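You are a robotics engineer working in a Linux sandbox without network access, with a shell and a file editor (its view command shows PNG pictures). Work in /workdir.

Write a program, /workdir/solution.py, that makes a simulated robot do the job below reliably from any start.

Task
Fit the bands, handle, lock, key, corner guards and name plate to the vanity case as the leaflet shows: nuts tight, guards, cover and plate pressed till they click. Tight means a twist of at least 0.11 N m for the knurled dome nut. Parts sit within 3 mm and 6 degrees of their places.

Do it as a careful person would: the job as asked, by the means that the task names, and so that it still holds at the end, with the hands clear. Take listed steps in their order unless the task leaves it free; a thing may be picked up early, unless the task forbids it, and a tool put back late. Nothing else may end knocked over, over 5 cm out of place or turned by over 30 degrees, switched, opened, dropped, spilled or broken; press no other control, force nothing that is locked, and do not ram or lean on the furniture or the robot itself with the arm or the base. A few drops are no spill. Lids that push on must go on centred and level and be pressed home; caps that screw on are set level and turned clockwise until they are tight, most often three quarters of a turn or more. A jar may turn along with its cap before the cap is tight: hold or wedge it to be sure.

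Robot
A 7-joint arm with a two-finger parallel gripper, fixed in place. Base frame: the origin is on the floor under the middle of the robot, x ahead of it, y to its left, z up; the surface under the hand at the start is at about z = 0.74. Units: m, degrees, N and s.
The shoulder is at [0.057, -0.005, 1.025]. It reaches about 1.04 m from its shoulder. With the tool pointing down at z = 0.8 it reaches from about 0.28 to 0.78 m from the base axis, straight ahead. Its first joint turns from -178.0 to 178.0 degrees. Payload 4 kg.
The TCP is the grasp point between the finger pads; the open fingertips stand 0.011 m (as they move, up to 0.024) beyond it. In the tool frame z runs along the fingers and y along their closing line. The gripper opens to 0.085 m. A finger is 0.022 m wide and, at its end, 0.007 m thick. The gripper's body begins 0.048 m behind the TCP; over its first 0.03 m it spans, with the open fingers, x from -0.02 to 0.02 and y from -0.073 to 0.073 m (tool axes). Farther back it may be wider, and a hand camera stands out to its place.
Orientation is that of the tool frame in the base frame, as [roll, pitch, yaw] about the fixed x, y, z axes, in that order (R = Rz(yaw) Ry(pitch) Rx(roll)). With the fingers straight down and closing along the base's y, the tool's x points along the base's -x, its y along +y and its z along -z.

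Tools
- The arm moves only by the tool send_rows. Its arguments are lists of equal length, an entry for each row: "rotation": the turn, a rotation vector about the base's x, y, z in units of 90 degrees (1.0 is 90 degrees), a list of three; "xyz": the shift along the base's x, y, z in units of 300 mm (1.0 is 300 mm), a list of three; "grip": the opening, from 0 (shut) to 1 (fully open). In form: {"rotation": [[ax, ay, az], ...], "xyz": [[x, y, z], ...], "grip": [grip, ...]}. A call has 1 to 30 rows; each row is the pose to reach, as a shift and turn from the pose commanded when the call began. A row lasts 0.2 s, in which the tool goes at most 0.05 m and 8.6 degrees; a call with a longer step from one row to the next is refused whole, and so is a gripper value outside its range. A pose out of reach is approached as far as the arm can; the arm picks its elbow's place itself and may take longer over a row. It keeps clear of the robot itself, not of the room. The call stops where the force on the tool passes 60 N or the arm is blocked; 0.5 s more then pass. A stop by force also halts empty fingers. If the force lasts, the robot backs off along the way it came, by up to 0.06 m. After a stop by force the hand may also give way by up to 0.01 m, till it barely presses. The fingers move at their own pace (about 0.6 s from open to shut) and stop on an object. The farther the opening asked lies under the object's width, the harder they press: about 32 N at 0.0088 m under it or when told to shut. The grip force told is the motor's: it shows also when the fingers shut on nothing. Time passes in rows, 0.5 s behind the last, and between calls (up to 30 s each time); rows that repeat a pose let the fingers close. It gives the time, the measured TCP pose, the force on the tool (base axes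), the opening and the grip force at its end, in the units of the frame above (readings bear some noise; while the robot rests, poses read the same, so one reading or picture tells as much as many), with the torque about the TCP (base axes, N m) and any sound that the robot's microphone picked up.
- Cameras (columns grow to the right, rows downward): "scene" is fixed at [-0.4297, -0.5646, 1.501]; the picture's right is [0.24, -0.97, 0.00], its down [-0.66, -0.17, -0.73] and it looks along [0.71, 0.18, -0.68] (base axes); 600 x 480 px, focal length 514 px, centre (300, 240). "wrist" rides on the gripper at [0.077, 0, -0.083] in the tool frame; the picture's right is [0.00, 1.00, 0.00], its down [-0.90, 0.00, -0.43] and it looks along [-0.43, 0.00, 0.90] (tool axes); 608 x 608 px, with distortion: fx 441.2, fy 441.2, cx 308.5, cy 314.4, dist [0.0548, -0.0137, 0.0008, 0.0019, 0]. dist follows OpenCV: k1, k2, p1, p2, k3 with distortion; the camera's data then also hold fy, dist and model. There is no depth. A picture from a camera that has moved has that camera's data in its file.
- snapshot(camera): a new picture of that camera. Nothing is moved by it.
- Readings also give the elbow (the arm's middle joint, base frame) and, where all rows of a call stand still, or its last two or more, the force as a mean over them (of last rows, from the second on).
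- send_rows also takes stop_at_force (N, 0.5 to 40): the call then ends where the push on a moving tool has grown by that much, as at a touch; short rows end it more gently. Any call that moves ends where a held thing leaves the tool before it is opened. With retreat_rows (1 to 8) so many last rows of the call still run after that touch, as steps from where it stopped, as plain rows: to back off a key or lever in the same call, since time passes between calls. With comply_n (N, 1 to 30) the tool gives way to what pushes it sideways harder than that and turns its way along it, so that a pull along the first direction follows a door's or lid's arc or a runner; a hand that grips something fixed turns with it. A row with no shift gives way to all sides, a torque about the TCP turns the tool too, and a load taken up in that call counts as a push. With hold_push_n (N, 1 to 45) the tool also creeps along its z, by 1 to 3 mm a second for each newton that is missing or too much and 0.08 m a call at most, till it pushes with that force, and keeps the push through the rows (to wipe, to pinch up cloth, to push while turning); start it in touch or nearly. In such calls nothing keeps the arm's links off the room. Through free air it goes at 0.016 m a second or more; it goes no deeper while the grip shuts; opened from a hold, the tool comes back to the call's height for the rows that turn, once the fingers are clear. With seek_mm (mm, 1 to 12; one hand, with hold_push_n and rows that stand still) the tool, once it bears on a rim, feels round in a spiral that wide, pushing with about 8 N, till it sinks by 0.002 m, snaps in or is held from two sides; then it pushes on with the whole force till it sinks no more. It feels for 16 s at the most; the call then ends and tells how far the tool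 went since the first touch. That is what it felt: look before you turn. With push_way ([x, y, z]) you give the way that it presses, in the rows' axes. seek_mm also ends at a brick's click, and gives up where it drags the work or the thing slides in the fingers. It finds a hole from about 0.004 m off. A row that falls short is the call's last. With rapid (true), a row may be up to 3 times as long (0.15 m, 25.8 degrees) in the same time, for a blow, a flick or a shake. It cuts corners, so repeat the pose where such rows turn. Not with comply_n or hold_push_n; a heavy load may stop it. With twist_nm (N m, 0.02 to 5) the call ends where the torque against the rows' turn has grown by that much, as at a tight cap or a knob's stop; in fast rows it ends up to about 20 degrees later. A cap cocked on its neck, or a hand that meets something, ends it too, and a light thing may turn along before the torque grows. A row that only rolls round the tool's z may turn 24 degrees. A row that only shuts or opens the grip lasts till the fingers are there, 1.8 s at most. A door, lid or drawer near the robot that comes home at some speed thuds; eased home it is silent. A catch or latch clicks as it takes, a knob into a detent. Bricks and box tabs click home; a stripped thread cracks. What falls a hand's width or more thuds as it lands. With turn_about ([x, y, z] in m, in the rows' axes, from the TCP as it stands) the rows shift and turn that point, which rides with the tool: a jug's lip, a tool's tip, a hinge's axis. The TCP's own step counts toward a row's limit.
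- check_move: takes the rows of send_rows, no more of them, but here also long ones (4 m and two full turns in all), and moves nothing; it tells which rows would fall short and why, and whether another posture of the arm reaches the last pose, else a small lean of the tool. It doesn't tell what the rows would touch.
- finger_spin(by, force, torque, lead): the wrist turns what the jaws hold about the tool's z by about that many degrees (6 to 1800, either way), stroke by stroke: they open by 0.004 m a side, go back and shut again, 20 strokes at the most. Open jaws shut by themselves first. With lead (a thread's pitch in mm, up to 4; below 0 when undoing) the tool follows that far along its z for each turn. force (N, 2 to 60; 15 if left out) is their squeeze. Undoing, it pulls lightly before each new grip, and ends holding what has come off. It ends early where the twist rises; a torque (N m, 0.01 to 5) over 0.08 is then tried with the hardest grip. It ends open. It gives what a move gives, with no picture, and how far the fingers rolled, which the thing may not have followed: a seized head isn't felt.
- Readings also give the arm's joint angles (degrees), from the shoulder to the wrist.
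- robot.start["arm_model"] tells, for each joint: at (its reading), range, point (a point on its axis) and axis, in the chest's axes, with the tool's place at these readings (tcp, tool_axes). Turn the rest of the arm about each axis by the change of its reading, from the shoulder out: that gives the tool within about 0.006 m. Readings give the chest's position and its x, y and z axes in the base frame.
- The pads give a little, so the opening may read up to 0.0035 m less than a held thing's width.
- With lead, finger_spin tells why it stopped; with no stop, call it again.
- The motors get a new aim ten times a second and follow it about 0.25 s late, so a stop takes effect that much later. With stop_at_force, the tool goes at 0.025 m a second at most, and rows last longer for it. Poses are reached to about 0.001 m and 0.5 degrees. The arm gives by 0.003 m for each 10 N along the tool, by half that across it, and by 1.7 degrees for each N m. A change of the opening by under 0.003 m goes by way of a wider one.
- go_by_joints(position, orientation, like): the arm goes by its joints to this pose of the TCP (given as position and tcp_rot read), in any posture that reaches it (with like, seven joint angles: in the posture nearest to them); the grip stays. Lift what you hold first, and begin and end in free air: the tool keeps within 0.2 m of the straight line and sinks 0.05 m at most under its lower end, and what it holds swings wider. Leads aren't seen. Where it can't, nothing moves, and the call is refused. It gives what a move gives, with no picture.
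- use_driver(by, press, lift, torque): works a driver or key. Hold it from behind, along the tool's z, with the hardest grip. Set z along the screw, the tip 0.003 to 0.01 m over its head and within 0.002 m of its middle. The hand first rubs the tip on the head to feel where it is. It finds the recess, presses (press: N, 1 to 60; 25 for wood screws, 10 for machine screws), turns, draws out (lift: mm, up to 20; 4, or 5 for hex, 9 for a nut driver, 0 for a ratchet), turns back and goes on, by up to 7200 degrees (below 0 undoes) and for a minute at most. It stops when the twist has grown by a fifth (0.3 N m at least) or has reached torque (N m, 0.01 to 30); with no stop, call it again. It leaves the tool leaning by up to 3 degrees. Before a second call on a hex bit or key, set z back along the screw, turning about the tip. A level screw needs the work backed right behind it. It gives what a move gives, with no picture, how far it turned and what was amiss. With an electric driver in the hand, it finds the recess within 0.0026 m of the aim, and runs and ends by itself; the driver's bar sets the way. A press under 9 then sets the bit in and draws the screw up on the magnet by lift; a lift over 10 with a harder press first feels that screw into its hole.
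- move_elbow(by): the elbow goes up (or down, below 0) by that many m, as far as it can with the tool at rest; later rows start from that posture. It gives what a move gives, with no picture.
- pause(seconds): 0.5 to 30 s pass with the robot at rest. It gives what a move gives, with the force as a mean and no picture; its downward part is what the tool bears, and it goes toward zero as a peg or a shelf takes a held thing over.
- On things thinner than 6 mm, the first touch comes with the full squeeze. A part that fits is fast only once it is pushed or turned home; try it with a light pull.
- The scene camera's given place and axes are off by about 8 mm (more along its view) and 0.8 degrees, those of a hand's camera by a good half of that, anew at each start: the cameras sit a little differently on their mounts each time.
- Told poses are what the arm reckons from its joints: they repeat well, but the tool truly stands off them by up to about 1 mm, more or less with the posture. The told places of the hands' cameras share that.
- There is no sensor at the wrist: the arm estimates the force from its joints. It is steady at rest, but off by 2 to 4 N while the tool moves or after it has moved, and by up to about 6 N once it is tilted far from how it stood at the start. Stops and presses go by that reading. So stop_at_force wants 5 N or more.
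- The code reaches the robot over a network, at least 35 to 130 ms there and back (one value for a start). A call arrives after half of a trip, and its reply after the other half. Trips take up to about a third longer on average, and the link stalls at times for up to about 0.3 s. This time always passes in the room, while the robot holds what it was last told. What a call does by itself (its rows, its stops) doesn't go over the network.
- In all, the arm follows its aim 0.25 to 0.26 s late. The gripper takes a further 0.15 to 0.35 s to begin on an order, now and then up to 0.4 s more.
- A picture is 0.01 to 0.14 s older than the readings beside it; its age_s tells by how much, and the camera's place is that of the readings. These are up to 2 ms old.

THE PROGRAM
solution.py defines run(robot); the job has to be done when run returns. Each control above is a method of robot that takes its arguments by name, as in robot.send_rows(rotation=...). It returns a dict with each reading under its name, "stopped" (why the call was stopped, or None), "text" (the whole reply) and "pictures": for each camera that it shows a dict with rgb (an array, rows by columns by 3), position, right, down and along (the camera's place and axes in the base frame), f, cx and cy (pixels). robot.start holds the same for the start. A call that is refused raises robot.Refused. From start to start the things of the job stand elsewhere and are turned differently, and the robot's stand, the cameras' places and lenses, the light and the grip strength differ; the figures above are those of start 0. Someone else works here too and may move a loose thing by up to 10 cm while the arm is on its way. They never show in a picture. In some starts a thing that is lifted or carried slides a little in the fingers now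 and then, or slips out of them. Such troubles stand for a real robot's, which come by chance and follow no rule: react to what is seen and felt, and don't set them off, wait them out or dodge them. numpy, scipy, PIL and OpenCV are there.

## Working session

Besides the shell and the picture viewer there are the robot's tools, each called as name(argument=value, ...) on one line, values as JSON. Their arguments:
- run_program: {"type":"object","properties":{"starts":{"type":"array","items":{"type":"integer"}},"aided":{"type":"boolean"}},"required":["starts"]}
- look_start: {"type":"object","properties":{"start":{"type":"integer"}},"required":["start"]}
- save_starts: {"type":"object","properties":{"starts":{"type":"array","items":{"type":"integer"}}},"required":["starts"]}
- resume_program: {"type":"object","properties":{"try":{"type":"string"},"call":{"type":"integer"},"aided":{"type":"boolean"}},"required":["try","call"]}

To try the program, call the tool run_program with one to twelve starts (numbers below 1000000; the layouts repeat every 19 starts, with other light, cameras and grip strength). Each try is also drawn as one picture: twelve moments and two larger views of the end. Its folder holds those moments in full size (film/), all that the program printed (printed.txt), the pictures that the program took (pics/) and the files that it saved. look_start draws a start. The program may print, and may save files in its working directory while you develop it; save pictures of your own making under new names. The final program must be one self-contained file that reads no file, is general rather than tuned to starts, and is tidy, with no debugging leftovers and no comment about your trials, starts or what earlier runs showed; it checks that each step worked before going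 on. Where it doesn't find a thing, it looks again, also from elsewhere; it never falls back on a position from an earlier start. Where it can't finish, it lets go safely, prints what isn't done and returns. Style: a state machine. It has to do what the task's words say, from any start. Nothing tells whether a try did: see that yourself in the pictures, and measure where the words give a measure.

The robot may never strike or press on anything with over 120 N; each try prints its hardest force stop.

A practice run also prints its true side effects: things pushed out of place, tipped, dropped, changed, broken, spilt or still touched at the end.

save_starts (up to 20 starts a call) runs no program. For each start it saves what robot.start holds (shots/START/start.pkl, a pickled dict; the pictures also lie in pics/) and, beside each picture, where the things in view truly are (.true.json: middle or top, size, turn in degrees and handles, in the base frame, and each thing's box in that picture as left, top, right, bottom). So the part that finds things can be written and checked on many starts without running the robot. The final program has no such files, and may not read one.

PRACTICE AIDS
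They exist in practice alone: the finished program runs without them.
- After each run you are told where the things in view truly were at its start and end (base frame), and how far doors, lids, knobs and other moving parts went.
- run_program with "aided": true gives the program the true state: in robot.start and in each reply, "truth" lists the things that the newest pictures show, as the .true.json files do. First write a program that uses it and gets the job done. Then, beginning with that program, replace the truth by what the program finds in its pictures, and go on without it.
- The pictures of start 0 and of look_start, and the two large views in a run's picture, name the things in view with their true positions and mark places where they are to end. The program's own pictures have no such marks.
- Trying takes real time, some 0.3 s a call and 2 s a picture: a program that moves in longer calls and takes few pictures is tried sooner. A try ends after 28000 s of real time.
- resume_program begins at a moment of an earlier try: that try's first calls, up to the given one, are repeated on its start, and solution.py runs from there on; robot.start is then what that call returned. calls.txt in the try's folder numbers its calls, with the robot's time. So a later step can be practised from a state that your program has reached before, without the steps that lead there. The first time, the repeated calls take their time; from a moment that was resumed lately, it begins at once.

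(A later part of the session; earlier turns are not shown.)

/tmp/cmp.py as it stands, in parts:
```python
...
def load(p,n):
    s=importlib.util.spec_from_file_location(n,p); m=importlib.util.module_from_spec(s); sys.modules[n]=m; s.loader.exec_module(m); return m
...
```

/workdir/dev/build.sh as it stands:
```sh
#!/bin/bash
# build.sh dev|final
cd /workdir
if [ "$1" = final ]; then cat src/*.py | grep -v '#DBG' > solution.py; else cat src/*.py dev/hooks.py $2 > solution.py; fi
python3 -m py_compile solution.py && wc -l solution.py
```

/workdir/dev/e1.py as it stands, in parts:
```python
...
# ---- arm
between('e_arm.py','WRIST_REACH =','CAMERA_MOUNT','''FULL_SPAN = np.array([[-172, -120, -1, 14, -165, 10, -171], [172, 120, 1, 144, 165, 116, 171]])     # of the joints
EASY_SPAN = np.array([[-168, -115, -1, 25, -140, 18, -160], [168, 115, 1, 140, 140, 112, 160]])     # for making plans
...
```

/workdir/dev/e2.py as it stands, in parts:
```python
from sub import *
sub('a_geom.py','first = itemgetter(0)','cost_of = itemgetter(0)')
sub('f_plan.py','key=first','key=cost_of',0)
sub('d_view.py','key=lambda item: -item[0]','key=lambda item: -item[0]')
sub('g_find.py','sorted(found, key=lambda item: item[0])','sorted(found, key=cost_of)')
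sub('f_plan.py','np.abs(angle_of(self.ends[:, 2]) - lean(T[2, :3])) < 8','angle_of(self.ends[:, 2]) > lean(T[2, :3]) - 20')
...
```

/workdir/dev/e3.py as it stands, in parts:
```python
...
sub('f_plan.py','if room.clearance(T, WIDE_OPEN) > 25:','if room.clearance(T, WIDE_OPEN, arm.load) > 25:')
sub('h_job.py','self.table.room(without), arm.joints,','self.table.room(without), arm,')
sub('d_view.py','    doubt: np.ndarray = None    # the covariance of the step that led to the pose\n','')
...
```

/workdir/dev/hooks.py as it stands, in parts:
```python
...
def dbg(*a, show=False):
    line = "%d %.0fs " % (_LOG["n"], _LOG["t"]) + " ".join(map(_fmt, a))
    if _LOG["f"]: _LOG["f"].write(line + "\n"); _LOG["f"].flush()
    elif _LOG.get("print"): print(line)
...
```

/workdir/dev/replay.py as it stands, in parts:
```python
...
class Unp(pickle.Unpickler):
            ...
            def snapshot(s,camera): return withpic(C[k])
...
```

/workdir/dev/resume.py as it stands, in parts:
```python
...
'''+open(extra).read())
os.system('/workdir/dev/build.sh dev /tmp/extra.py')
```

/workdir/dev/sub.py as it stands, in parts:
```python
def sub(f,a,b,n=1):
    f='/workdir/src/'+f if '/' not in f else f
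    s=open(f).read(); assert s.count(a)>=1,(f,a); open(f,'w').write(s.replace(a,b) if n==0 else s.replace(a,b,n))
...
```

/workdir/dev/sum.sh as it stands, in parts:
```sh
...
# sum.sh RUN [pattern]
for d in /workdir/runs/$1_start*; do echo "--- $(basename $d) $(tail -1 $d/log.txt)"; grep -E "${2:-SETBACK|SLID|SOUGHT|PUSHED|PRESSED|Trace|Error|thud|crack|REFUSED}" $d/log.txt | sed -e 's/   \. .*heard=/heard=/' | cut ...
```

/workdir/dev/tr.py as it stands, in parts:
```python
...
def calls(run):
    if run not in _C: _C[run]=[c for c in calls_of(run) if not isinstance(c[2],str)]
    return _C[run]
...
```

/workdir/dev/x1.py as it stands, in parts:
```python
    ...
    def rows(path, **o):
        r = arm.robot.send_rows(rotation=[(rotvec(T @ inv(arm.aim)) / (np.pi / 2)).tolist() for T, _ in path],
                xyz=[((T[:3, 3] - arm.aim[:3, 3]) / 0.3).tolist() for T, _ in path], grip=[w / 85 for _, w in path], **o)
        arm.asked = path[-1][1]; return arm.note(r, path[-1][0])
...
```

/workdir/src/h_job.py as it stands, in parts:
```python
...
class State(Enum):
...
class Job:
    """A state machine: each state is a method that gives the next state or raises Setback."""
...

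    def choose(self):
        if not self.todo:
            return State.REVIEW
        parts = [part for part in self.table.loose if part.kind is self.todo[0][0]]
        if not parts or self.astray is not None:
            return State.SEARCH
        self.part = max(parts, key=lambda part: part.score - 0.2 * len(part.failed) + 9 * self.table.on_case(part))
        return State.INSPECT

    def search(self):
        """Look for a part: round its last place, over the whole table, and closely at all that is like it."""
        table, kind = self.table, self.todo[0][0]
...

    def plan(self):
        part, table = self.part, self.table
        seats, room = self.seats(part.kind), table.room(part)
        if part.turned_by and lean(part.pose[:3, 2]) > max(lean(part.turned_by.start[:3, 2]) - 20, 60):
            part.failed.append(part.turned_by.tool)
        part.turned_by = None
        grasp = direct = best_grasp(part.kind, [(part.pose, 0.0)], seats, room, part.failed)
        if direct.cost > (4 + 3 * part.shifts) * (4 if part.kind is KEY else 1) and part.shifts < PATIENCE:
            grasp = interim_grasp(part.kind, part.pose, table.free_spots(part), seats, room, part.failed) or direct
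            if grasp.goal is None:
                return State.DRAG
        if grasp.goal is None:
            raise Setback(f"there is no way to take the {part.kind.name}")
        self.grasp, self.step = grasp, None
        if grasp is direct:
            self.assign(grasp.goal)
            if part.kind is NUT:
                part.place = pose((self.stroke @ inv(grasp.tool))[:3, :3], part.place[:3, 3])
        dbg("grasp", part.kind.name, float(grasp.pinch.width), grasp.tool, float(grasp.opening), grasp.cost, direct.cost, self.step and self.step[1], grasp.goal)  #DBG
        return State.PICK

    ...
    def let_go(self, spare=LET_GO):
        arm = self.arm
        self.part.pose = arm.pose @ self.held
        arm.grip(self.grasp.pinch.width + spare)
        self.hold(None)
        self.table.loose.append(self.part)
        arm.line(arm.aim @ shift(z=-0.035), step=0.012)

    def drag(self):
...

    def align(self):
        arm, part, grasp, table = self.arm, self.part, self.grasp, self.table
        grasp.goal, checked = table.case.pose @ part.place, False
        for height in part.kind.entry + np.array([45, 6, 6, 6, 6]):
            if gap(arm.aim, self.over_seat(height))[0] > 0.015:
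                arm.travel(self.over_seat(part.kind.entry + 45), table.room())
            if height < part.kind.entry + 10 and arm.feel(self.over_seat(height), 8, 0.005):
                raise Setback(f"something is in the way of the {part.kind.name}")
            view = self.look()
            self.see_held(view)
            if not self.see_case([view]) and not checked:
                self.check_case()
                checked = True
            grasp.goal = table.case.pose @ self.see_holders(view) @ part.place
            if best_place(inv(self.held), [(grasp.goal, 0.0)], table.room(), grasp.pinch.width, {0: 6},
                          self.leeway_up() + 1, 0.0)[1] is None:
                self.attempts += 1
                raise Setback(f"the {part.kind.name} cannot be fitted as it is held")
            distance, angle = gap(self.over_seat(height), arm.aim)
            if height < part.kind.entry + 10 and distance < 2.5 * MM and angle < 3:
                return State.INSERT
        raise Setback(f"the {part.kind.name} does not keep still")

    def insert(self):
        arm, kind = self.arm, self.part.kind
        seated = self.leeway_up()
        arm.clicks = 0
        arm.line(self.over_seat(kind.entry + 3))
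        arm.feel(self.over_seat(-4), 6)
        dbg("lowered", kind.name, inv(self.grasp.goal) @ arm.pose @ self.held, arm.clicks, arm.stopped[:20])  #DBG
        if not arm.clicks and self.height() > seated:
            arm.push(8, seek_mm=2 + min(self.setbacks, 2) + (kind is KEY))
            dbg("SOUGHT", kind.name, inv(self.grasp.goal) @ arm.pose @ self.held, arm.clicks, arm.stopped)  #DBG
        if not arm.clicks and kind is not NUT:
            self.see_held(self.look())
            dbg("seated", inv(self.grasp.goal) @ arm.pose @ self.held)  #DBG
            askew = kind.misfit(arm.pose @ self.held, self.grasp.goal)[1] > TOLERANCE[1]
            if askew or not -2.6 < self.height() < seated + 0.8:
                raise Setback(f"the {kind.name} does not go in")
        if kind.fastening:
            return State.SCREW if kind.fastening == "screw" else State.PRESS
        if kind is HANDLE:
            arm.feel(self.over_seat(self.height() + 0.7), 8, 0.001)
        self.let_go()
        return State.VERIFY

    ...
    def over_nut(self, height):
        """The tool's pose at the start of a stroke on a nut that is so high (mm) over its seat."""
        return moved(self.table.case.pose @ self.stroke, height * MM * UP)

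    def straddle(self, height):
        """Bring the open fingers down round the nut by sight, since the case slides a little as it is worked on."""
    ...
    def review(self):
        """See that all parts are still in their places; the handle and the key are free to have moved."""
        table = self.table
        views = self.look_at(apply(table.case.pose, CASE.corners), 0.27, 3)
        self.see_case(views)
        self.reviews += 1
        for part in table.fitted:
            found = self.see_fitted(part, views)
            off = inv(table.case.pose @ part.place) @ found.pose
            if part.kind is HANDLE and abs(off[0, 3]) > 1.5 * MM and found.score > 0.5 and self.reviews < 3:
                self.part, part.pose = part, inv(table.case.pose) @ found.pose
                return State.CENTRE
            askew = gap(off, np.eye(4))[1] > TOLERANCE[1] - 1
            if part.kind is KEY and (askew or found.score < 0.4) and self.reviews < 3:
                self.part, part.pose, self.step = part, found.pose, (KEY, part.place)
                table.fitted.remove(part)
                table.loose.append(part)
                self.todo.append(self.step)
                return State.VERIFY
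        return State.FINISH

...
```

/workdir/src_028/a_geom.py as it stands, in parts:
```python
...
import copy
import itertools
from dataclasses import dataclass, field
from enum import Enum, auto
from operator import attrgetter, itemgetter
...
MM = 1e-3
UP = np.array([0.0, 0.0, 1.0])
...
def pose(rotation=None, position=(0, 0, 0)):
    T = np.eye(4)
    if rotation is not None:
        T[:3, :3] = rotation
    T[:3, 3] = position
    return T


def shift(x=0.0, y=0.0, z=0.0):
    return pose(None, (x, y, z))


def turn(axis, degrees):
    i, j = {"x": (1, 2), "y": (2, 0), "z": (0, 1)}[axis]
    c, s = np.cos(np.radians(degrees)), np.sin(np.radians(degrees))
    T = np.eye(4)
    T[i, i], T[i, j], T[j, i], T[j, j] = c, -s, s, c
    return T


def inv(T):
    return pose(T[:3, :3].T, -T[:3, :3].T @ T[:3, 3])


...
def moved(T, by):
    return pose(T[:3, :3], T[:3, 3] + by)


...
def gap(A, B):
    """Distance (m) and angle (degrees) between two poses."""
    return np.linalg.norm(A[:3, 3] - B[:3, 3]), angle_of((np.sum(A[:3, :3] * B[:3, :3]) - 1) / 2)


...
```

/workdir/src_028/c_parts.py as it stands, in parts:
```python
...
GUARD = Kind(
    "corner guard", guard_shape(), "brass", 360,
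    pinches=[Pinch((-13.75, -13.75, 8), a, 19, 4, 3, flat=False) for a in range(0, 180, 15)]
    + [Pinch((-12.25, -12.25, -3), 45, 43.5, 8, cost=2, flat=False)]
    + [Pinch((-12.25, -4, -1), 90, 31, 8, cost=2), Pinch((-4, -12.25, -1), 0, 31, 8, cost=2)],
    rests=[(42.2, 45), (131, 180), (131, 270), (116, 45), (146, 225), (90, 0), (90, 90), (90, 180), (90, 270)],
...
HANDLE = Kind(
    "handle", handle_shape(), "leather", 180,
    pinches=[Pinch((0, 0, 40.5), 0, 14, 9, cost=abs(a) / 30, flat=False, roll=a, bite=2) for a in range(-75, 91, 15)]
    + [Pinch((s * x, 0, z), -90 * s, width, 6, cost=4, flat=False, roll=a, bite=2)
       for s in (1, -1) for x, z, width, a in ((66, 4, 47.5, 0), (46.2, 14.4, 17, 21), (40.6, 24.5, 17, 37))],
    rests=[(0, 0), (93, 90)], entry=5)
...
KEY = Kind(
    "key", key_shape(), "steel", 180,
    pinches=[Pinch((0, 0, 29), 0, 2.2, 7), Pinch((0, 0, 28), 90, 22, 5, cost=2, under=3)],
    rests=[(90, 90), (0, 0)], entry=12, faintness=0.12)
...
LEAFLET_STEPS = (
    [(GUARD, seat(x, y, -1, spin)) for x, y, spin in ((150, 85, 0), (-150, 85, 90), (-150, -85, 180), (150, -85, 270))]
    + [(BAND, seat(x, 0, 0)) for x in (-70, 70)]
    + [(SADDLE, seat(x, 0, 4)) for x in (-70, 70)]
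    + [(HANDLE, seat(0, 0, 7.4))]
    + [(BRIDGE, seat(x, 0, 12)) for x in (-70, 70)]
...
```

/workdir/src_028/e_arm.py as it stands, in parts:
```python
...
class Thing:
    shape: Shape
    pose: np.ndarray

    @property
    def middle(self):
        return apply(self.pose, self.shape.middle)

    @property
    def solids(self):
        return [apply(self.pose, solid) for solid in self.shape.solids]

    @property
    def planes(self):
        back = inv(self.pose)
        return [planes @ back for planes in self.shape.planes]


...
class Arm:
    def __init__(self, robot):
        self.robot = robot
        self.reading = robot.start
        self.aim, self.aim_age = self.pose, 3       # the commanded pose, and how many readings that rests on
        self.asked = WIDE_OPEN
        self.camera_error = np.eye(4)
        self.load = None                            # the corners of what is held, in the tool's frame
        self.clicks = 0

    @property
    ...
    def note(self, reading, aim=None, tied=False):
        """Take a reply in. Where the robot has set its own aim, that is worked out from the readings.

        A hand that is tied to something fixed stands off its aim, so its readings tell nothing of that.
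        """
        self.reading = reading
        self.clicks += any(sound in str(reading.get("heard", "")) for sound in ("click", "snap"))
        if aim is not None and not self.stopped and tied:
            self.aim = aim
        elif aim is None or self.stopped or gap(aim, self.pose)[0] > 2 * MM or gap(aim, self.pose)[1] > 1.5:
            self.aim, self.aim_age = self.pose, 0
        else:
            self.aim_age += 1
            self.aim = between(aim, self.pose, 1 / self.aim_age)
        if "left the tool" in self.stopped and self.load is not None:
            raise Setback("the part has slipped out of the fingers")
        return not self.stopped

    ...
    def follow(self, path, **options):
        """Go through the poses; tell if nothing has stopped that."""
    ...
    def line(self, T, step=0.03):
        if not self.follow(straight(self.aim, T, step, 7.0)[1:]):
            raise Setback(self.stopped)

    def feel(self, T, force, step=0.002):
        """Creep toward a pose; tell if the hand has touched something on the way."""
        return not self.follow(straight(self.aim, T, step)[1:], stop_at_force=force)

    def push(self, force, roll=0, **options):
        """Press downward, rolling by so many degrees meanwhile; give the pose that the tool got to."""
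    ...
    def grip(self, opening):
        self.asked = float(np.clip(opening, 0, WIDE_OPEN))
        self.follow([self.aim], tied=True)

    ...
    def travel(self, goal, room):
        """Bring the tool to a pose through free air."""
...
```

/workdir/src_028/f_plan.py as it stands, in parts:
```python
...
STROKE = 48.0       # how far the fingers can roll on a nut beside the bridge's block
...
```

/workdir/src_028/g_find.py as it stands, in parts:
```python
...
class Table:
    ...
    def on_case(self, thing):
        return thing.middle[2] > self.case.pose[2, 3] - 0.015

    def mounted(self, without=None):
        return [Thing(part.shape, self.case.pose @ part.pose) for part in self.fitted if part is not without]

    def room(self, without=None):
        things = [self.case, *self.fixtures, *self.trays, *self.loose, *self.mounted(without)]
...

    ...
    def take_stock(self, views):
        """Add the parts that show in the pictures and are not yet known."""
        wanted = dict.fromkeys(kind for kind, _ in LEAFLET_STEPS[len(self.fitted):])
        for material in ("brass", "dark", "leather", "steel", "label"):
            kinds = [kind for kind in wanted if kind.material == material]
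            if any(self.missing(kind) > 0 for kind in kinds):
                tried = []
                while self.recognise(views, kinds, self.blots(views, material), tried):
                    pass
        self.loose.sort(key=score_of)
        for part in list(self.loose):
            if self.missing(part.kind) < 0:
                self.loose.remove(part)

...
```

```bash
cd /workdir && cat > /tmp/t.py <<'EOF'
import sys; sys.path.insert(0,'/workdir/dev')
from sub import *
f='e_arm.py'
sub(f,'''        self.clicks = 0
''','''        self.catches = 0                            # how many have been heard to take, and not to let go again
        self.popped_at = self.pose                  # where the tool was when one last let go
''')
sub(f,'''        self.clicks += any(sound in str(reading.get("heard", "")) for sound in ("click", "snap"))
''','''        sounds = str(reading.get("heard", ""))
        self.catches += sounds.count("snap") + sounds.count("click") - sounds.count("pop")
        if "pop" in sounds:
            self.popped_at = self.pose
''')
f='h_job.py'
sub(f,'''        arm.clicks = 0
''','')
sub(f,'arm.clicks','self.latched',0)
sub(f,'''    def choose(self):
        if not self.todo:
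            return State.REVIEW
        parts = [part for part in self.table.loose if part.kind is self.todo[0][0]]
        if not parts or self.astray is not None:
            return State.SEARCH
        self.part = max(parts, key=lambda part: part.score - 0.2 * len(part.failed) + 9 * self.table.on_case(part))
''','''    def choose(self):
        arm, table = self.arm, self.table
        if arm.catches < len(table.pressed):
            self.reopen(min(table.pressed, key=lambda part: gap(table.case.pose @ part.pose, arm.popped_at)))
        if not self.todo:
            return State.REVIEW
        parts = [part for part in table.loose if part.kind is self.todo[0][0]]
        if not parts or self.astray is not None:
            return State.SEARCH
        self.part = max(parts, key=lambda part: part.score - 0.2 * len(part.failed) + 9 * table.on_case(part))
''')
sub(f,'''    def plan(self):''','''    def reopen(self, part):
        """Count a part as loose again, and its step as the next to be done."""
        table = self.table
        table.fitted.remove(part)
        table.loose.append(part)
        self.part, part.pose, self.step = part, table.case.pose @ part.pose, (part.kind, part.place)
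        self.todo.insert(0, self.step)
        dbg("REOPENED", part.kind.name)  #DBG

    def plan(self):''')
sub(f,'''            if part.kind is HANDLE and abs(off[0, 3]) > 1.5 * MM and found.score > 0.5 and self.reviews < 3:
                self.part, part.pose = part, inv(table.case.pose) @ found.pose
''','''            if part.kind is HANDLE and abs(off[0, 3]) > 1.5 * MM and found.score > 0.5 and self.reviews < 3:
                self.part, part.pose = part, part.place @ off
''')
sub(f,'''                self.part, part.pose, self.step = part, found.pose, (KEY, part.place)
                table.fitted.remove(part)
                table.loose.append(part)
                self.todo.append(self.step)
                return State.VERIFY''','''                part.pose = part.place @ off
                self.reopen(part)
                return State.VERIFY''')
sub(f,'''        arm.line(arm.aim @ shift(z=-0.035), step=0.012)
        return State.REVIEW''','''        arm.line(arm.aim @ shift(z=-0.035), step=0.012)
        return State.CHOOSE''')
sub(f,'''    def align(self):''','''    @property
    def latched(self):
        """Whether the part has clicked home and not popped out again."""
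        return self.arm.catches > len(self.table.pressed)

    def align(self):''')
sub('g_find.py','''    def mounted(self, without=None):''','''    @property
    def pressed(self):
        return [part for part in self.fitted if part.kind.fastening == "press"]

    def mounted(self, without=None):''')
sub('g_find.py','''        wanted = dict.fromkeys(kind for kind, _ in LEAFLET_STEPS[len(self.fitted):])
''','''        wanted = Counter(kind for kind, _ in LEAFLET_STEPS) - Counter(part.kind for part in self.fitted)
''')
sub('a_geom.py','''import itertools
''','''import itertools
from collections import Counter
''')
EOF
python3 /tmp/t.py; head -30 src/a_geom.py; dev/build.sh final; python3 dev/undef.py | grep -v '\[\]'; cat dev/x_screw.py dev/x_noguards.py; ./py -c "
import pickle,glob
for f in sorted(glob.glob('runs/02[58]*/calls.pkl')):
    g=[r['grip_force'] for n,kw,r in pickle.load(open(f,'rb')) if isinstance(r,dict) and 'grip_force' in r and kw.get('grip',[1])[-1]==0]
    g.sort(); print(f.split('/')[1][9:], g[len(g)//2], end='; ')"
```

```text
import contextlib
import copy
import itertools
from collections import Counter
from dataclasses import dataclass, field
from enum import Enum, auto
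from operator import attrgetter, itemgetter

import cv2
import numpy as np
from scipy.optimize import least_squares
from scipy.spatial import ConvexHull, cKDTree
from scipy.spatial.transform import Rotation

MM = 1e-3
UP = np.array([0.0, 0.0, 1.0])
cost_of = itemgetter(0)
score_of = attrgetter("score")


# ---------------------------------------------------------------- poses (4 x 4 matrices)

def unit(v):
    v = np.asarray(v, float)
    return v / np.maximum(np.linalg.norm(v, axis=-1, keepdims=True), 1e-12)


def pose(rotation=None, position=(0, 0, 0)):
    T = np.eye(4)
    if rotation is not None:
2616 solution.py
unused globals {'BRIDGE', 'run'}
Job ['survey', 'calibrate', 'choose', 'search', 'inspect', 'plan', 'drag', 'pick', 'set_aside', 'align', 'press', 'screw', 'tighten', 'verify', 'review', 'recover', 'finish']
def experiment(job):
    t0 = _time.time()
    def probe():
        r = job.arm.robot.snapshot(camera="wrist"); p = job.arm.pose[:3, 3]
        T = r.get("truth", [])
        nuts = [t for t in T if "nut" in t["name"] and np.linalg.norm(np.array(t["centre"])[:2] - p[:2]) < 0.02]
        dbg("PROBE", [(t["name"][:5], t.get("centre", t.get("top")), {k: v for k, v in t.items() if "turn" in k or "yaw" in k}) for t in nuts + [t for t in T if "case" in t["name"]][:1]], inv(job.over_nut(0)) @ job.arm.pose)
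    Job.probe = staticmethod(probe)
    job.assign(job.table.case.pose @ job.part.place)
    job.part.place = pose((job.stroke @ inv(job.grasp.tool))[:3, :3], job.part.place[:3, 3])
    job.todo = [job.step]; job.first = State.ALIGN
    Job.review = lambda s: State.END
    job.run()
    dbg("real", _time.time() - t0)
_init = Job.__init__
def _new(self, robot):
    _init(self, robot); self.todo = self.todo[4:]
Job.__init__ = _new
19 20.1; 20 33.2; 21 28.3; 22 26.9; 23 27.4; 24 28.1; 28 38.4; 29 19.0; 31 35.4; 32 21.1; 36 16.8; 37 21.2; 25 27.4; 26 21.4; 27 39.5; 30 40.6; 33 31.5; 34 28.5; 35 29.3; 38 32.2; 40 38.0; 41 21.5; 47 29.5; 50 40.5; 
```

```bash
cd /workdir && cat > dev/x_tight.py <<'EOF'
_init = Job.__init__; _send = Arm.send; _tighten = Job.tighten; _let_go = Job.let_go; _verify = Job.verify
X = {"strokes": [], "weak": 14.3, "n": 0}
def _new(self, robot):
    _init(self, robot); X["job"] = self
    c = [t for t in robot.start["truth"] if "case" in t["name"]][0]["centre"]
    X["mode"] = "pressed" if abs(c[0] - 0.487) < 0.005 else "plain" if abs(c[0] - 0.522) < 0.005 else "pop"
    self.todo = self.todo[4:15] if X["mode"] != "pop" else self.todo[:4] + self.todo[15:]
    dbg("MODE", X["mode"])
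Job.__init__ = _new
def send(self, rows, openings, tied=False, **o):
    job = X["job"]
    if job.stroke is not None and X["weak"] and gap(rows[-1], job.over_nut(0))[0] < 0.012 and job.held is None:
        openings = [max(x, X["weak"]) for x in openings]
    return _send(self, rows, openings, tied, **o)
Arm.send = send
def angle():
    job = X["job"]; r = job.arm.robot.snapshot(camera="wrist"); p = job.arm.pose[:3, 3]
    nuts = [t for t in r.get("truth", []) if "nut" in t["name"] and np.linalg.norm(np.array(t["centre"])[:2] - p[:2]) < 0.02]
    return [(v, t["centre"][2]) for t in nuts for k, v in t.items() if "turn" in k or "yaw" in k]
Job.probe = staticmethod(lambda: dbg("PROBE", angle()))
def tighten(self):
    if not any(gap(s, self.stroke)[0] < 0.01 for s in X["strokes"]): X["strokes"].append(self.stroke)
    if X["mode"] == "plain":
        self.part.pose = self.table.case.pose @ self.part.place
        return State.VERIFY
    return _tighten(self)
Job.tighten = tighten
def yank(self):
    arm = self.arm; A = arm.pose; n = arm.catches
    for k in range(3, 26, 2):
        arm.follow([moved(A, k * 0.001 * UP)] * 2, tied=True)
        if arm.catches < n or arm.pose[2, 3] > A[2, 3] + 0.004: break
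    arm.line(moved(A, 0.005 * UP)); arm.follow([moved(A, 0.0015 * UP)] * 2)
    dbg("YANKED", self.part.kind.name, k, arm.catches - n)
def let_go(self, *a):
    X["at"] = self.arm.pose
    if X["mode"] == "pop" and self.latched:
        X["n"] += 1
        if X["n"] == 1 or self.part.kind is not GUARD and self.part.kind not in X: X[self.part.kind] = 1; yank(self)
    _let_go(self, *a)
Job.let_go = let_go
def verify(self):
    s = _verify(self); arm = self.arm
    if X["mode"] == "pop" and len(self.table.fitted) == 2 and "late" not in X:
        X["late"] = 1; up = arm.aim
        arm.grip(28); arm.travel(moved(X["at"], 0.035 * UP), self.table.room()); arm.feel(X["at"], 8, 0.004); arm.grip(9); yank(self); arm.grip(24); arm.line(moved(arm.aim, 0.035 * UP))
    return s
Job.verify = verify
_review = Job.review
def review(self):
    if X["mode"] == "pop": return _review(self)
    arm = self.arm; X["weak"] = 0
    for self.stroke in X["strokes"]:
        arm.travel(self.over_nut(45), self.table.room())
        self.straddle(0); dbg("TEST start", angle())
        for o in (14.3, 12.7, 11.1, 0):
            for _ in range(3):
                rolls = [self.over_nut(0) @ turn("z", a) for a in np.linspace(0, STROKE, 7)]
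                arm.grip(o); arm.follow(rolls, tied=True); m, g = arm.reading["wrist_torque"][2], arm.reading["grip_force"]
                arm.grip(23); m -= arm.reading["wrist_torque"][2]
                arm.follow(rolls[::-1], tied=True)
                dbg("TEST", g, m, angle())
        arm.line(self.over_nut(45), step=0.012)
    return State.FINISH
Job.review = review
EOF
dev/build.sh dev dev/x_tight.py
```

```text
2789 solution.py
```

run_program(starts=[50,40,35], aided=true)

```text
start 50: the program ran to its end; ended at 1301 s after 825 calls; force stops 0; side effects: none; picture: runs/033_start50/film.png
truly, at the start (base frame, m): red vanity case middle [0.487, -0.416, 0.794], turned -135.0 degrees; tan leather band middle [0.638, 0.005, 0.76], turned -129.0 degrees; tan leather band middle [0.6, -0.041, 0.76], turned -129.0 degrees; tan leather handle middle [0.691, -0.294, 0.774], turned 126.0 degrees; brass handle bridge middle [0.315, -0.285, 0.746], turned -80.0 degrees; brass handle bridge middle [0.441, -0.213, 0.746], turned 148.0 degrees; steel lock barrel middle [0.193, -0.299, 0.75], turned -68.0 degrees; small case key middle [0.105, -0.586, 0.767], turned -135.0 degrees; steel handle saddle middle [0.709, -0.123, 0.762], turned -129.0 degrees; steel handle saddle middle [0.744, -0.08, 0.762], turned -129.0 degrees; brass corner guard middle [0.335, -0.658, 0.749], turned -61.0 degrees; brass corner guard middle [-0.034, -0.493, 0.749], turned 112.0 degrees; knurled dome nut middle [0.51, -0.232, 0.748], turned 7.0 degrees; knurled dome nut middle [0.13, -0.312, 0.748], turned 146.0 degrees; knurled dome nut middle [0.094, -0.338, 0.748], turned 121.0 degrees; knurled dome nut middle [0.04, -0.419, 0.748], turned -133.0 degrees
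truly, at the end (base frame, m): red vanity case middle [0.485, -0.409, 0.794], turned -133.0 degrees; tan leather band middle [0.533, -0.359, 0.827], turned -133.0 degrees; tan leather band middle [0.437, -0.46, 0.827], turned -133.0 degrees; tan leather handle middle [0.483, -0.412, 0.856], turned -133.0 degrees; brass handle bridge middle [0.533, -0.359, 0.843], turned -135.0 degrees; brass handle bridge middle [0.437, -0.461, 0.843], turned -133.0 degrees; steel lock barrel middle [0.193, -0.299, 0.75], turned -68.0 degrees; steel handle saddle middle [0.533, -0.358, 0.833], turned -133.0 degrees; steel handle saddle middle [0.437, -0.461, 0.833], turned -133.0 degrees; brass corner guard middle [0.335, -0.658, 0.749], turned -61.0 degrees; knurled dome nut middle [0.513, -0.339, 0.849], turned 145.0 degrees; knurled dome nut middle [0.13, -0.312, 0.748], turned 146.0 degrees; knurled dome nut middle [0.094, -0.338, 0.748], turned 121.0 degrees; name plate middle [0.234, -0.551, 0.761], turned -135.0 degrees; brass corner guard middle [0.231, -0.4, 0.752], turned -92.0 degrees; brass lock cover middle [0.237, -0.254, 0.747], turned 67.0 degrees
Giving up: the nut has not taken the thread.
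Not done: nut, nut, nut, nut

start 40: the program ran to its end; ended at 1660 s after 863 calls; force stops 0; side effects: none; picture: runs/033_start40/film.png
truly, at the start (base frame, m): red vanity case middle [0.522, -0.38, 0.794], turned -135.0 degrees; tan leather band middle [0.655, 0.084, 0.76], turned -131.0 degrees; tan leather band middle [0.616, 0.039, 0.76], turned -131.0 degrees; tan leather handle middle [0.47, -0.098, 0.77], turned 35.0 degrees; brass handle bridge middle [0.728, -0.195, 0.746], turned 121.0 degrees; brass handle bridge middle [0.491, -0.206, 0.746], turned 170.0 degrees; steel lock barrel middle [0.274, -0.23, 0.75], turned 76.0 degrees; small case key middle [0.124, -0.521, 0.767], turned -133.0 degrees; steel handle saddle middle [0.722, -0.046, 0.762], turned -131.0 degrees; steel handle saddle middle [0.758, -0.004, 0.762], turned -131.0 degrees; brass corner guard middle [0.267, -0.54, 0.758], turned -57.0 degrees; brass corner guard middle [0.167, -0.66, 0.749], turned 96.0 degrees; knurled dome nut middle [0.169, -0.536, 0.757], turned -146.0 degrees; knurled dome nut middle [0.081, -0.516, 0.757], turned 6.0 degrees; knurled dome nut middle [0.195, -0.443, 0.757], turned -97.0 degrees; knurled dome nut middle [0.147, -0.471, 0.757], turned -15.0 degrees
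truly, at the end (base frame, m): red vanity case middle [0.522, -0.377, 0.794], turned -135.0 degrees; tan leather band middle [0.571, -0.328, 0.827], turned -135.0 degrees; tan leather band middle [0.472, -0.425, 0.827], turned -134.0 degrees; tan leather handle middle [0.522, -0.377, 0.856], turned -135.0 degrees; brass handle bridge middle [0.473, -0.427, 0.843], turned -134.0 degrees; brass handle bridge middle [0.571, -0.328, 0.843], turned 45.0 degrees; steel lock barrel middle [0.274, -0.23, 0.75], turned 76.0 degrees; small case key middle [0.124, -0.521, 0.767], turned -133.0 degrees; steel handle saddle middle [0.473, -0.426, 0.833], turned -135.0 degrees; steel handle saddle middle [0.572, -0.327, 0.833], turned -135.0 degrees; brass corner guard middle [0.267, -0.54, 0.758], turned -57.0 degrees; brass corner guard middle [0.167, -0.66, 0.749], turned 96.0 degrees; knurled dome nut middle [0.452, -0.407, 0.849], turned 162.0 degrees; knurled dome nut middle [0.591, -0.347, 0.849], turned -45.0 degrees; knurled dome nut middle [0.551, -0.308, 0.849], turned -155.0 degrees; knurled dome nut middle [0.492, -0.446, 0.849], turned -71.0 degrees

start 35: the program ran to its end; ended at 570 s after 347 calls; force stops 0; side effects: none; picture: runs/033_start35/film.png
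truly, at the start (base frame, m): red vanity case middle [0.451, -0.38, 0.794], turned -135.0 degrees; tan leather band middle [0.584, 0.065, 0.76], turned -131.0 degrees; tan leather band middle [0.545, 0.019, 0.76], turned -131.0 degrees; tan leather handle middle [0.723, -0.106, 0.77], turned 60.0 degrees; brass handle bridge middle [0.641, -0.285, 0.746], turned -128.0 degrees; brass handle bridge middle [0.302, -0.279, 0.746], turned 36.0 degrees; steel lock barrel middle [0.236, -0.378, 0.75], turned 150.0 degrees; small case key middle [0.07, -0.551, 0.767], turned -135.0 degrees; steel handle saddle middle [0.651, -0.066, 0.762], turned -131.0 degrees; steel handle saddle middle [0.687, -0.024, 0.762], turned -131.0 degrees; brass corner guard middle [0.014, -0.578, 0.754], turned -106.0 degrees; brass corner guard middle [0.104, -0.569, 0.758], turned -117.0 degrees; knurled dome nut middle [0.0, -0.417, 0.757], turned 117.0 degrees; knurled dome nut middle [0.206, -0.627, 0.757], turned 6.0 degrees; knurled dome nut middle [0.217, -0.435, 0.757], turned 99.0 degrees; knurled dome nut middle [0.28, -0.634, 0.748], turned 68.0 degrees
truly, at the end (base frame, m): red vanity case middle [0.451, -0.38, 0.794], turned -135.0 degrees; tan leather band middle [0.584, 0.065, 0.76], turned -131.0 degrees; tan leather band middle [0.545, 0.019, 0.76], turned -131.0 degrees; tan leather handle middle [0.723, -0.106, 0.77], turned 60.0 degrees; brass handle bridge middle [0.641, -0.285, 0.746], turned -128.0 degrees; brass handle bridge middle [0.302, -0.279, 0.746], turned 36.0 degrees; steel lock barrel middle [0.411, -0.341, 0.835], turned -135.0 degrees; small case key middle [0.411, -0.342, 0.853], turned -135.0 degrees; steel handle saddle middle [0.651, -0.066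, 0.762], turned -131.0 degrees; steel handle saddle middle [0.687, -0.024, 0.762], turned -131.0 degrees; brass corner guard middle [0.405, -0.528, 0.823], turned -136.0 degrees; brass corner guard middle [0.599, -0.334, 0.823], turned -45.0 degrees; knurled dome nut middle [0.0, -0.418, 0.757], turned 117.0 degrees; knurled dome nut middle [0.206, -0.627, 0.757], turned 6.0 degrees; knurled dome nut middle [0.217, -0.435, 0.757], turned 99.0 degrees; knurled dome nut middle [0.28, -0.634, 0.748], turned 68.0 degrees
```

```bash
cd /workdir; for s in 50 40; do grep -E 'MODE|SETBACK|Error|nut rest' runs/033_start$s/log.txt | cut -c1-100; grep -E 'PROBE|== TIGHTEN|== SCREW' runs/033_start$s/log.txt | sed -E 's/^[0-9]+ [0-9]+s //; s/PROBE \(\(//; s/\.000 .*//; s/== SCREW nut/\n/' | tr '\n' ' ' | sed 's/  /\n/g'; echo; grep TEST runs/033_start$s/log.txt | sed -E 's/^[0-9]+ [0-9]+s TEST //; s/\.000 0\.8[0-9]+//; s/[()]//g; s/00 / /' | tr '\n' '|' | sed 's/start/\n/g'; echo; done; grep -E 'MODE|SETBACK|Error|YANK|REOPEN|heard|PUSHED|PRESSED|== VERIFY|== FINISH' runs/033_start35/log.txt | sed 's/   \. .*heard/heard/' | cut -c1-100
```

```text
0 0s MODE pressed
325 599s nut rest -4.400 [-3.528 -3.528 -3.628]
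327 602s SETBACK TIGHTEN nut the nut has not taken the thread
378 668s nut rest -4.300 [-3.914 -4.114 -4.214]
380 671s SETBACK TIGHTEN nut the nut has not taken the thread
431 737s nut rest -4.000 [-4.006 -4.006 -4.006]
433 739s SETBACK TIGHTEN nut the nut has not taken the thread
488 818s nut rest -4.200 [-3.645 -3.745 -3.645]
490 820s SETBACK TIGHTEN nut the nut has not taken the thread
545 900s nut rest -4.000 [-3.666 -3.566 -3.366]
547 903s SETBACK TIGHTEN nut the nut has not taken the thread
602 984s nut rest -2.500 [-4.123 -3.923 -4.123]
604 986s SETBACK TIGHTEN nut the nut has not taken the thread
655 1056s nut rest -4.500 [-3.988 -4.088 -3.988]
657 1058s SETBACK TIGHTEN nut the nut has not taken the thread
712 1140s nut rest -4.200 [-4.09 -3.99 -3.99]
714 1143s SETBACK TIGHTEN nut the nut has not taken the thread
769 1224s nut rest -2.200 [-4.138 -4.638 -4.338]
771 1226s SETBACK TIGHTEN nut the nut has not taken the thread
822 1297s nut rest -4.200 [-3.994 -4.194 -4.094]
824 1300s SETBACK TIGHTEN nut the nut has not taken the thread

-161 58 -85 136 -8 -147 71 -73 143 4 -136 81 -56 165 38 24 == TIGHTEN nut -21 -50 -81 == TIGHTEN nut -109 -132 -155 == TIGHTEN nut -165 176 165 == TIGHTEN nut 147 144 144 == TIGHTEN nut 144 144 144 == TIGHTEN nut 144 145 144 == TIGHTEN nut 145 145 144 == TIGHTEN nut 144 145 145 == TIGHTEN nut 144 144 145 == TIGHTEN nut 145 145 145 

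0 0s MODE plain
412 861s SETBACK PICK nut the nut has been moved
500 1080s SETBACK INSPECT nut the nut is not where it was

46 -99 118 -26 -170 47 -98 119 -25 -167 50 -91 125 -13 -128 -133 == TIGHTEN nut
 157 13 -131 87 -56 159 16 -129 88 -56 159 16 -128 91 -21 -25 == TIGHTEN nut
 2 -143 76 -68 152 8 -134 82 -56 160 19 -121 96 -44 -169 -176 == TIGHTEN nut
 130 -14 -159 58 -87 130 -15 -159 59 -85 130 -14 -157 59 -47 -49 == TIGHTEN nut 

 -132|17.3 0.110 -135|17.1 0.130 -135|17.2 0.020 -135|24.5 0.160 -142|24.4 0.020 -142|24.4 0.020 -142|29.6 0.090 -145|29.2 0.090 -146|29.7 0.080 -147|43.7 0.140 -153|43.6 0.110 -154|43.7 0.130 -155|
 -25|15.5 0.020 -25|16.2 0.020 -25|16.0 0.030 -25|25.1 0.030 -32|26.0 0.040 -33|25.7 0.030 -33|32.1 0.210 -37|31.7 0.200 -37|32.2 0.060 -38|43.5 0.190 -44|43.7 0.310 -45|43.8 0.110 -45|
 -176|16.2 -0.050 -178|17.0 0.000 -179|16.5 -0.020 -179|26.2 0.040 174|27.0 0.070 173|26.4 0.040 173|31.6 0.140 169|32.1 0.040 169|31.6 0.210 168|43.8 0.210 163|44.0 0.290 162|44.0 0.240 162|
 -49|15.5 0.120 -50|15.9 0.130 -51|15.7 0.090 -51|24.4 0.000 -58|24.3 -0.040 -59|25.2 0.050 -59|30.9 0.030 -62|31.6 0.040 -63|31.4 0.020 -63|43.7 0.200 -69|43.7 0.210 -70|43.5 0.210 -71|
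0 0s MODE pop
45 103s SETBACK PICK corner guard the part has slipped out of the fingers
51 115s SETBACK ALIGN corner guard the corner guard is not in the fingers
53 116s SETBACK ALIGN corner guard the corner guard is not in the fingers
65 141s SETBACK INSPECT corner guard the corner guard is not where it was
94 211s heard=snap
96 213s heard=pop
98 215s YANKED corner guard 5 -1
102 221s heard=snap
103 222s == VERIFY corner guard
127 264s heard=snap
129 267s == VERIFY corner guard
135 273s heard=pop
137 275s YANKED corner guard 3 -1
139 277s REOPENED corner guard
158 301s heard=snap
160 303s == VERIFY corner guard
186 345s heard=snap
187 346s PUSHED 10 0.639 True
188 348s heard=pop
191 352s heard=snap
192 353s == VERIFY corner guard
218 395s heard=snap
220 397s == VERIFY corner guard
246 430s == VERIFY lock barrel
273 469s PUSHED 10 0.226 False
274 470s heard=snap
275 471s PUSHED 18 0.127 True
276 472s heard=pop
278 474s YANKED name plate 3 -1
282 480s heard=snap
283 481s == VERIFY name plate
304 511s heard=snap
305 512s heard=pop
307 514s YANKED lock cover 3 -1
311 520s heard=snap
312 521s == VERIFY lock cover
335 553s == VERIFY key
346 568s == FINISH ()
```

```bash
cd /workdir; rm -rf src_033; cp -r src src_033; grep -m3 -E '== (TIGHTEN|SCREW)' runs/033_start50/log.txt; grep -h 'nut rest' runs/028_start5*/log.txt | cut -c1-80; ./py -c "
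import pickle,glob,numpy as np
for f in sorted(glob.glob('runs/028*/calls.pkl'))+['runs/033_start50/calls.pkl']:
    c=[x for x in pickle.load(open(f,'rb')) if isinstance(x[2],dict) and 'time' in x[2]]
    m=[];g=[]
    for i,(n,kw,r) in enumerate(c):
        if kw.get('hold_push_n')==8 and len(kw['grip'])==10:
            j=next(j for j in range(i,i+5) if c[j][2]['gripper_width']>0.0215)
            m.append(r['wrist_torque'][2]-c[j][2]['wrist_torque'][2]); g.append(r['grip_force'])
    print(f.split('/')[1], len(m), np.median(g), np.round(np.mean(m),3), np.round(np.mean(np.reshape(m,(-1,3)),axis=0),2))
"
cat > /tmp/x1.py <<'EOF'
def angle(job):
    r = job.arm.robot.snapshot(camera="wrist"); p = job.arm.pose[:3, 3]
    nuts = [t for t in r.get("truth", []) if "nut" in t["name"] and np.linalg.norm(np.array(t["centre"])[:2] - p[:2]) < 0.02]
    return " ".join("%d" % v for t in nuts for k, v in t.items() if "turn" in k or "yaw" in k)
def plain(job, o, back=False, h=0):
    arm = job.arm
    rolls = [job.over_nut(h) @ turn("z", a) for a in np.linspace(0, STROKE, 7)]
    if back: arm.follow(rolls, tied=True)
    arm.grip(o); arm.follow(rolls[::-1] if back else rolls, tied=True); m, g = arm.reading["wrist_torque"][2], arm.reading["grip_force"]
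    arm.grip(23); m -= arm.reading["wrist_torque"][2]
    if not back: arm.follow(rolls[::-1], tied=True)
    dbg("TEST", "ccw" if back else "cw", g, m, angle(job))
def pressed(job, o, force=8):
    arm = job.arm
    arm.push(5); arm.grip(o); arm.push(force, STROKE); m, g = arm.reading["wrist_torque"][2], arm.reading["grip_force"]
    arm.grip(23); m -= arm.reading["wrist_torque"][2]
    arm.follow([job.over_nut(2) @ turn("z", a) for a in np.linspace(STROKE, 0, 7)], tied=True)
    dbg("TEST pressed", g, m, angle(job))
EOF
cp /tmp/x1.py dev/x_nutlib.py; cat >> /tmp/x1.py <<'EOF'
def experiment(job):
    job.straddle(0); dbg("TEST start", angle(job))
    for _ in range(2): plain(job, 14.3)
    for _ in range(3): pressed(job, 14.3)
    job.arm.follow([job.over_nut(0)], tied=True)
    for o in (14.3, 0, 0): plain(job, o)
    for o in (14.3, 11.1, 0, 0): plain(job, o, True)
    job.arm.line(job.over_nut(45), step=0.012)
EOF
n=$(grep -m1 '== TIGHTEN' runs/033_start50/log.txt | awk '{print $1}'); ./py dev/resume.py 033_start50 $n /tmp/x1.py; grep -c REFUSED runs/033_start50/log.txt; sed -n "${n}p" runs/033_start50/calls.txt
```

```text
234 380s == SCREW nut
292 558s == TIGHTEN nut
345 625s == TIGHTEN nut
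431 842s nut rest -0.100 [-3.407 -3.407 -3.507]
529 1104s nut rest -0.500 [-3.264 -3.264 -3.464]
647 1394s nut rest -0.500 [-2.958 -3.158 -3.558]
742 1658s nut rest -0.300 [-3.212 -3.112 -3.212]
028_start25 12 27.9 0.093 [0.1  0.09 0.09]
028_start26 15 21.7 0.131 [0.11 0.13 0.15]
028_start27 12 39.7 0.112 [0.11 0.12 0.11]
028_start30 12 40.8 0.165 [0.17 0.19 0.13]
028_start33 12 31.55 0.093 [0.14 0.06 0.08]
028_start34 12 28.7 0.116 [0.11 0.1  0.13]
028_start35 12 29.7 0.082 [0.06 0.13 0.06]
028_start38 12 32.7 0.1 [0.14 0.06 0.1 ]
028_start40 12 43.55 0.118 [0.09 0.11 0.16]
028_start41 12 21.7 0.092 [0.08 0.06 0.13]
028_start47 12 29.6 0.103 [0.1  0.12 0.09]
028_start50 12 40.75 0.109 [0.13 0.03 0.17]
033_start50 30 19.25 0.094 [0.09 0.1  0.1 ]
2770 solution.py
state (292, 'TIGHTEN')
0
292 557.5 s send_rows
```

resume_program(try="033_start50", call=292, aided=true)

```text
start 50: the program ran to its end; ended at 655 s after 76 calls; force stops 0; side effects: none; picture: runs/034_start50/film.png
truly, at the start (base frame, m): red vanity case middle [0.487, -0.416, 0.794], turned -135.0 degrees; tan leather band middle [0.638, 0.005, 0.76], turned -129.0 degrees; tan leather band middle [0.6, -0.041, 0.76], turned -129.0 degrees; tan leather handle middle [0.691, -0.294, 0.774], turned 126.0 degrees; brass handle bridge middle [0.315, -0.285, 0.746], turned -80.0 degrees; brass handle bridge middle [0.441, -0.213, 0.746], turned 148.0 degrees; steel lock barrel middle [0.193, -0.299, 0.75], turned -68.0 degrees; small case key middle [0.105, -0.586, 0.767], turned -135.0 degrees; steel handle saddle middle [0.709, -0.123, 0.762], turned -129.0 degrees; steel handle saddle middle [0.744, -0.08, 0.762], turned -129.0 degrees; brass corner guard middle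 [0.335, -0.658, 0.749], turned -61.0 degrees; brass corner guard middle [-0.034, -0.493, 0.749], turned 112.0 degrees; knurled dome nut middle [0.51, -0.232, 0.748], turned 7.0 degrees; knurled dome nut middle [0.13, -0.312, 0.748], turned 146.0 degrees; knurled dome nut middle [0.094, -0.338, 0.748], turned 121.0 degrees; knurled dome nut middle [0.04, -0.419, 0.748], turned -133.0 degrees
truly, at the end (base frame, m): red vanity case middle [0.487, -0.414, 0.794], turned -135.0 degrees; tan leather band middle [0.537, -0.365, 0.827], turned -135.0 degrees; tan leather band middle [0.437, -0.463, 0.827], turned -135.0 degrees; tan leather handle middle [0.488, -0.413, 0.856], turned -134.0 degrees; brass handle bridge middle [0.537, -0.365, 0.843], turned -137.0 degrees; brass handle bridge middle [0.438, -0.463, 0.843], turned -135.0 degrees; steel lock barrel middle [0.193, -0.299, 0.75], turned -68.0 degrees; steel handle saddle middle [0.537, -0.364, 0.833], turned -135.0 degrees; steel handle saddle middle [0.438, -0.464, 0.833], turned -135.0 degrees; brass corner guard middle [0.335, -0.658, 0.749], turned -61.0 degrees; brass corner guard middle [-0.034, -0.493, 0.749], turned 112.0 degrees; knurled dome nut middle [0.517, -0.345, 0.849], turned -71.0 degrees; knurled dome nut middle [0.13, -0.312, 0.748], turned 146.0 degrees; knurled dome nut middle [0.094, -0.338, 0.748], turned 121.0 degrees; name plate middle [0.234, -0.551, 0.761], turned -135.0 degrees; brass corner guard middle [0.231, -0.4, 0.752], turned -92.0 degrees
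```

```bash
cd /workdir; grep -E 'TEST|Error|heard' runs/034*/log.txt | cut -c1-100
```

```text
5 561s TEST start 24
10 567s TEST cw 19.500 0.040 24
15 574s TEST cw 18.900 0.050 24
23 584s TEST pressed 18.000 0.010 5
31 595s TEST pressed 19.100 0.000 -31
39 606s TEST pressed 19.500 0.050 -71
45 614s TEST cw 19.300 0.140 -71
50 620s TEST cw 41.300 0.120 -71
55 627s TEST cw 40.500 0.070 -71
60 634s TEST ccw 18.200 -0.110 -71
65 640s TEST ccw 41.000 -0.220 -71
70 647s TEST ccw 40.400 -0.210 -71
75 654s TEST ccw 41.000 -0.200 -71
```

```bash
cd /workdir; cp dev/x_nutlib.py /tmp/x1.py; cat >> /tmp/x1.py <<'EOF'
def spin(job, **kw):
    arm = job.arm
    r = arm.robot.finger_spin(**kw); arm.note(r)
    dbg("TEST spin", kw, r["grip_force"], angle(job), r["text"].split("\n")[-1][:200], inv(job.over_nut(0)) @ arm.pose)
    arm.grip(23); arm.line(job.over_nut(0))
def experiment(job):
    job.straddle(0); dbg("TEST start", angle(job))
    for _ in range(3): plain(job, 0)
    spin(job, by=40, force=60, torque=0.4, lead=0.8)
    spin(job, by=40, force=60, torque=0.11, lead=0.8)
    spin(job, by=40, force=15, torque=0.15, lead=0.8)
    for o in (15.3, 14.3, 12.7, 11.1, 0): plain(job, o, True)
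    job.arm.line(job.over_nut(45), step=0.012)
EOF
./py dev/resume.py 033_start50 292 /tmp/x1.py
```

```text
2775 solution.py
state (292, 'TIGHTEN')
```

resume_program(try="033_start50", call=292, aided=true)

```text
start 50: the program ran to its end; ended at 655 s after 58 calls; force stops 0; side effects: none; picture: runs/035_start50/film.png
truly, at the start (base frame, m): red vanity case middle [0.487, -0.416, 0.794], turned -135.0 degrees; tan leather band middle [0.638, 0.005, 0.76], turned -129.0 degrees; tan leather band middle [0.6, -0.041, 0.76], turned -129.0 degrees; tan leather handle middle [0.691, -0.294, 0.774], turned 126.0 degrees; brass handle bridge middle [0.315, -0.285, 0.746], turned -80.0 degrees; brass handle bridge middle [0.441, -0.213, 0.746], turned 148.0 degrees; steel lock barrel middle [0.193, -0.299, 0.75], turned -68.0 degrees; small case key middle [0.105, -0.586, 0.767], turned -135.0 degrees; steel handle saddle middle [0.709, -0.123, 0.762], turned -129.0 degrees; steel handle saddle middle [0.744, -0.08, 0.762], turned -129.0 degrees; brass corner guard middle [0.335, -0.658, 0.749], turned -61.0 degrees; brass corner guard middle [-0.034, -0.493, 0.749], turned 112.0 degrees; knurled dome nut middle [0.51, -0.232, 0.748], turned 7.0 degrees; knurled dome nut middle [0.13, -0.312, 0.748], turned 146.0 degrees; knurled dome nut middle [0.094, -0.338, 0.748], turned 121.0 degrees; knurled dome nut middle [0.04, -0.419, 0.748], turned -133.0 degrees
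truly, at the end (base frame, m): red vanity case middle [0.487, -0.414, 0.794], turned -135.0 degrees; tan leather band middle [0.536, -0.364, 0.827], turned -135.0 degrees; tan leather band middle [0.437, -0.463, 0.827], turned -135.0 degrees; tan leather handle middle [0.488, -0.413, 0.856], turned -134.0 degrees; brass handle bridge middle [0.537, -0.365, 0.843], turned -137.0 degrees; brass handle bridge middle [0.438, -0.463, 0.843], turned -135.0 degrees; steel lock barrel middle [0.193, -0.299, 0.75], turned -68.0 degrees; steel handle saddle middle [0.537, -0.364, 0.833], turned -135.0 degrees; steel handle saddle middle [0.438, -0.464, 0.833], turned -135.0 degrees; brass corner guard middle [0.335, -0.658, 0.749], turned -61.0 degrees; brass corner guard middle [-0.034, -0.493, 0.749], turned 112.0 degrees; knurled dome nut middle [0.517, -0.345, 0.849], turned 98.0 degrees; knurled dome nut middle [0.13, -0.312, 0.748], turned 146.0 degrees; knurled dome nut middle [0.094, -0.338, 0.748], turned 121.0 degrees; name plate middle [0.234, -0.551, 0.761], turned -135.0 degrees; brass corner guard middle [0.231, -0.4, 0.752], turned -92.0 degrees
```

```bash
cd /workdir; grep -E 'TEST|Error|heard' runs/035*/log.txt | cut -c1-400
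```

```text
5 561s TEST start 24
10 567s TEST cw 40.600 0.150 10
15 574s TEST cw 40.600 0.250 9
20 581s TEST cw 40.600 0.190 8
22 587s TEST spin {'by': 40, 'force': 60, 'torque': 0.4, 'lead': 0.8} 0.000 8 strokes: 1 [0.5 0.3 0.4 y40.0 t0.2]
26 604s TEST spin {'by': 40, 'force': 60, 'torque': 0.11, 'lead': 0.8} 0.100 8 stopped: the twist at the wrist rose to the torque asked for [-0.85 -0.45 0.13 | 0.0 0.0 15.8]
30 618s TEST spin {'by': 40, 'force': 15, 'torque': 0.15, 'lead': 0.8} 0.000 8 stopped: the twist at the wrist rose to the torque asked for [0.41 0.04 0.22 | 0.1 0.1 17.2]
37 628s TEST ccw 13.400 0.010 8
42 634s TEST ccw 19.200 -0.050 8
47 640s TEST ccw 24.300 0.010 9
52 647s TEST ccw 41.300 0.050 50
57 654s TEST ccw 40.900 0.050 98
```

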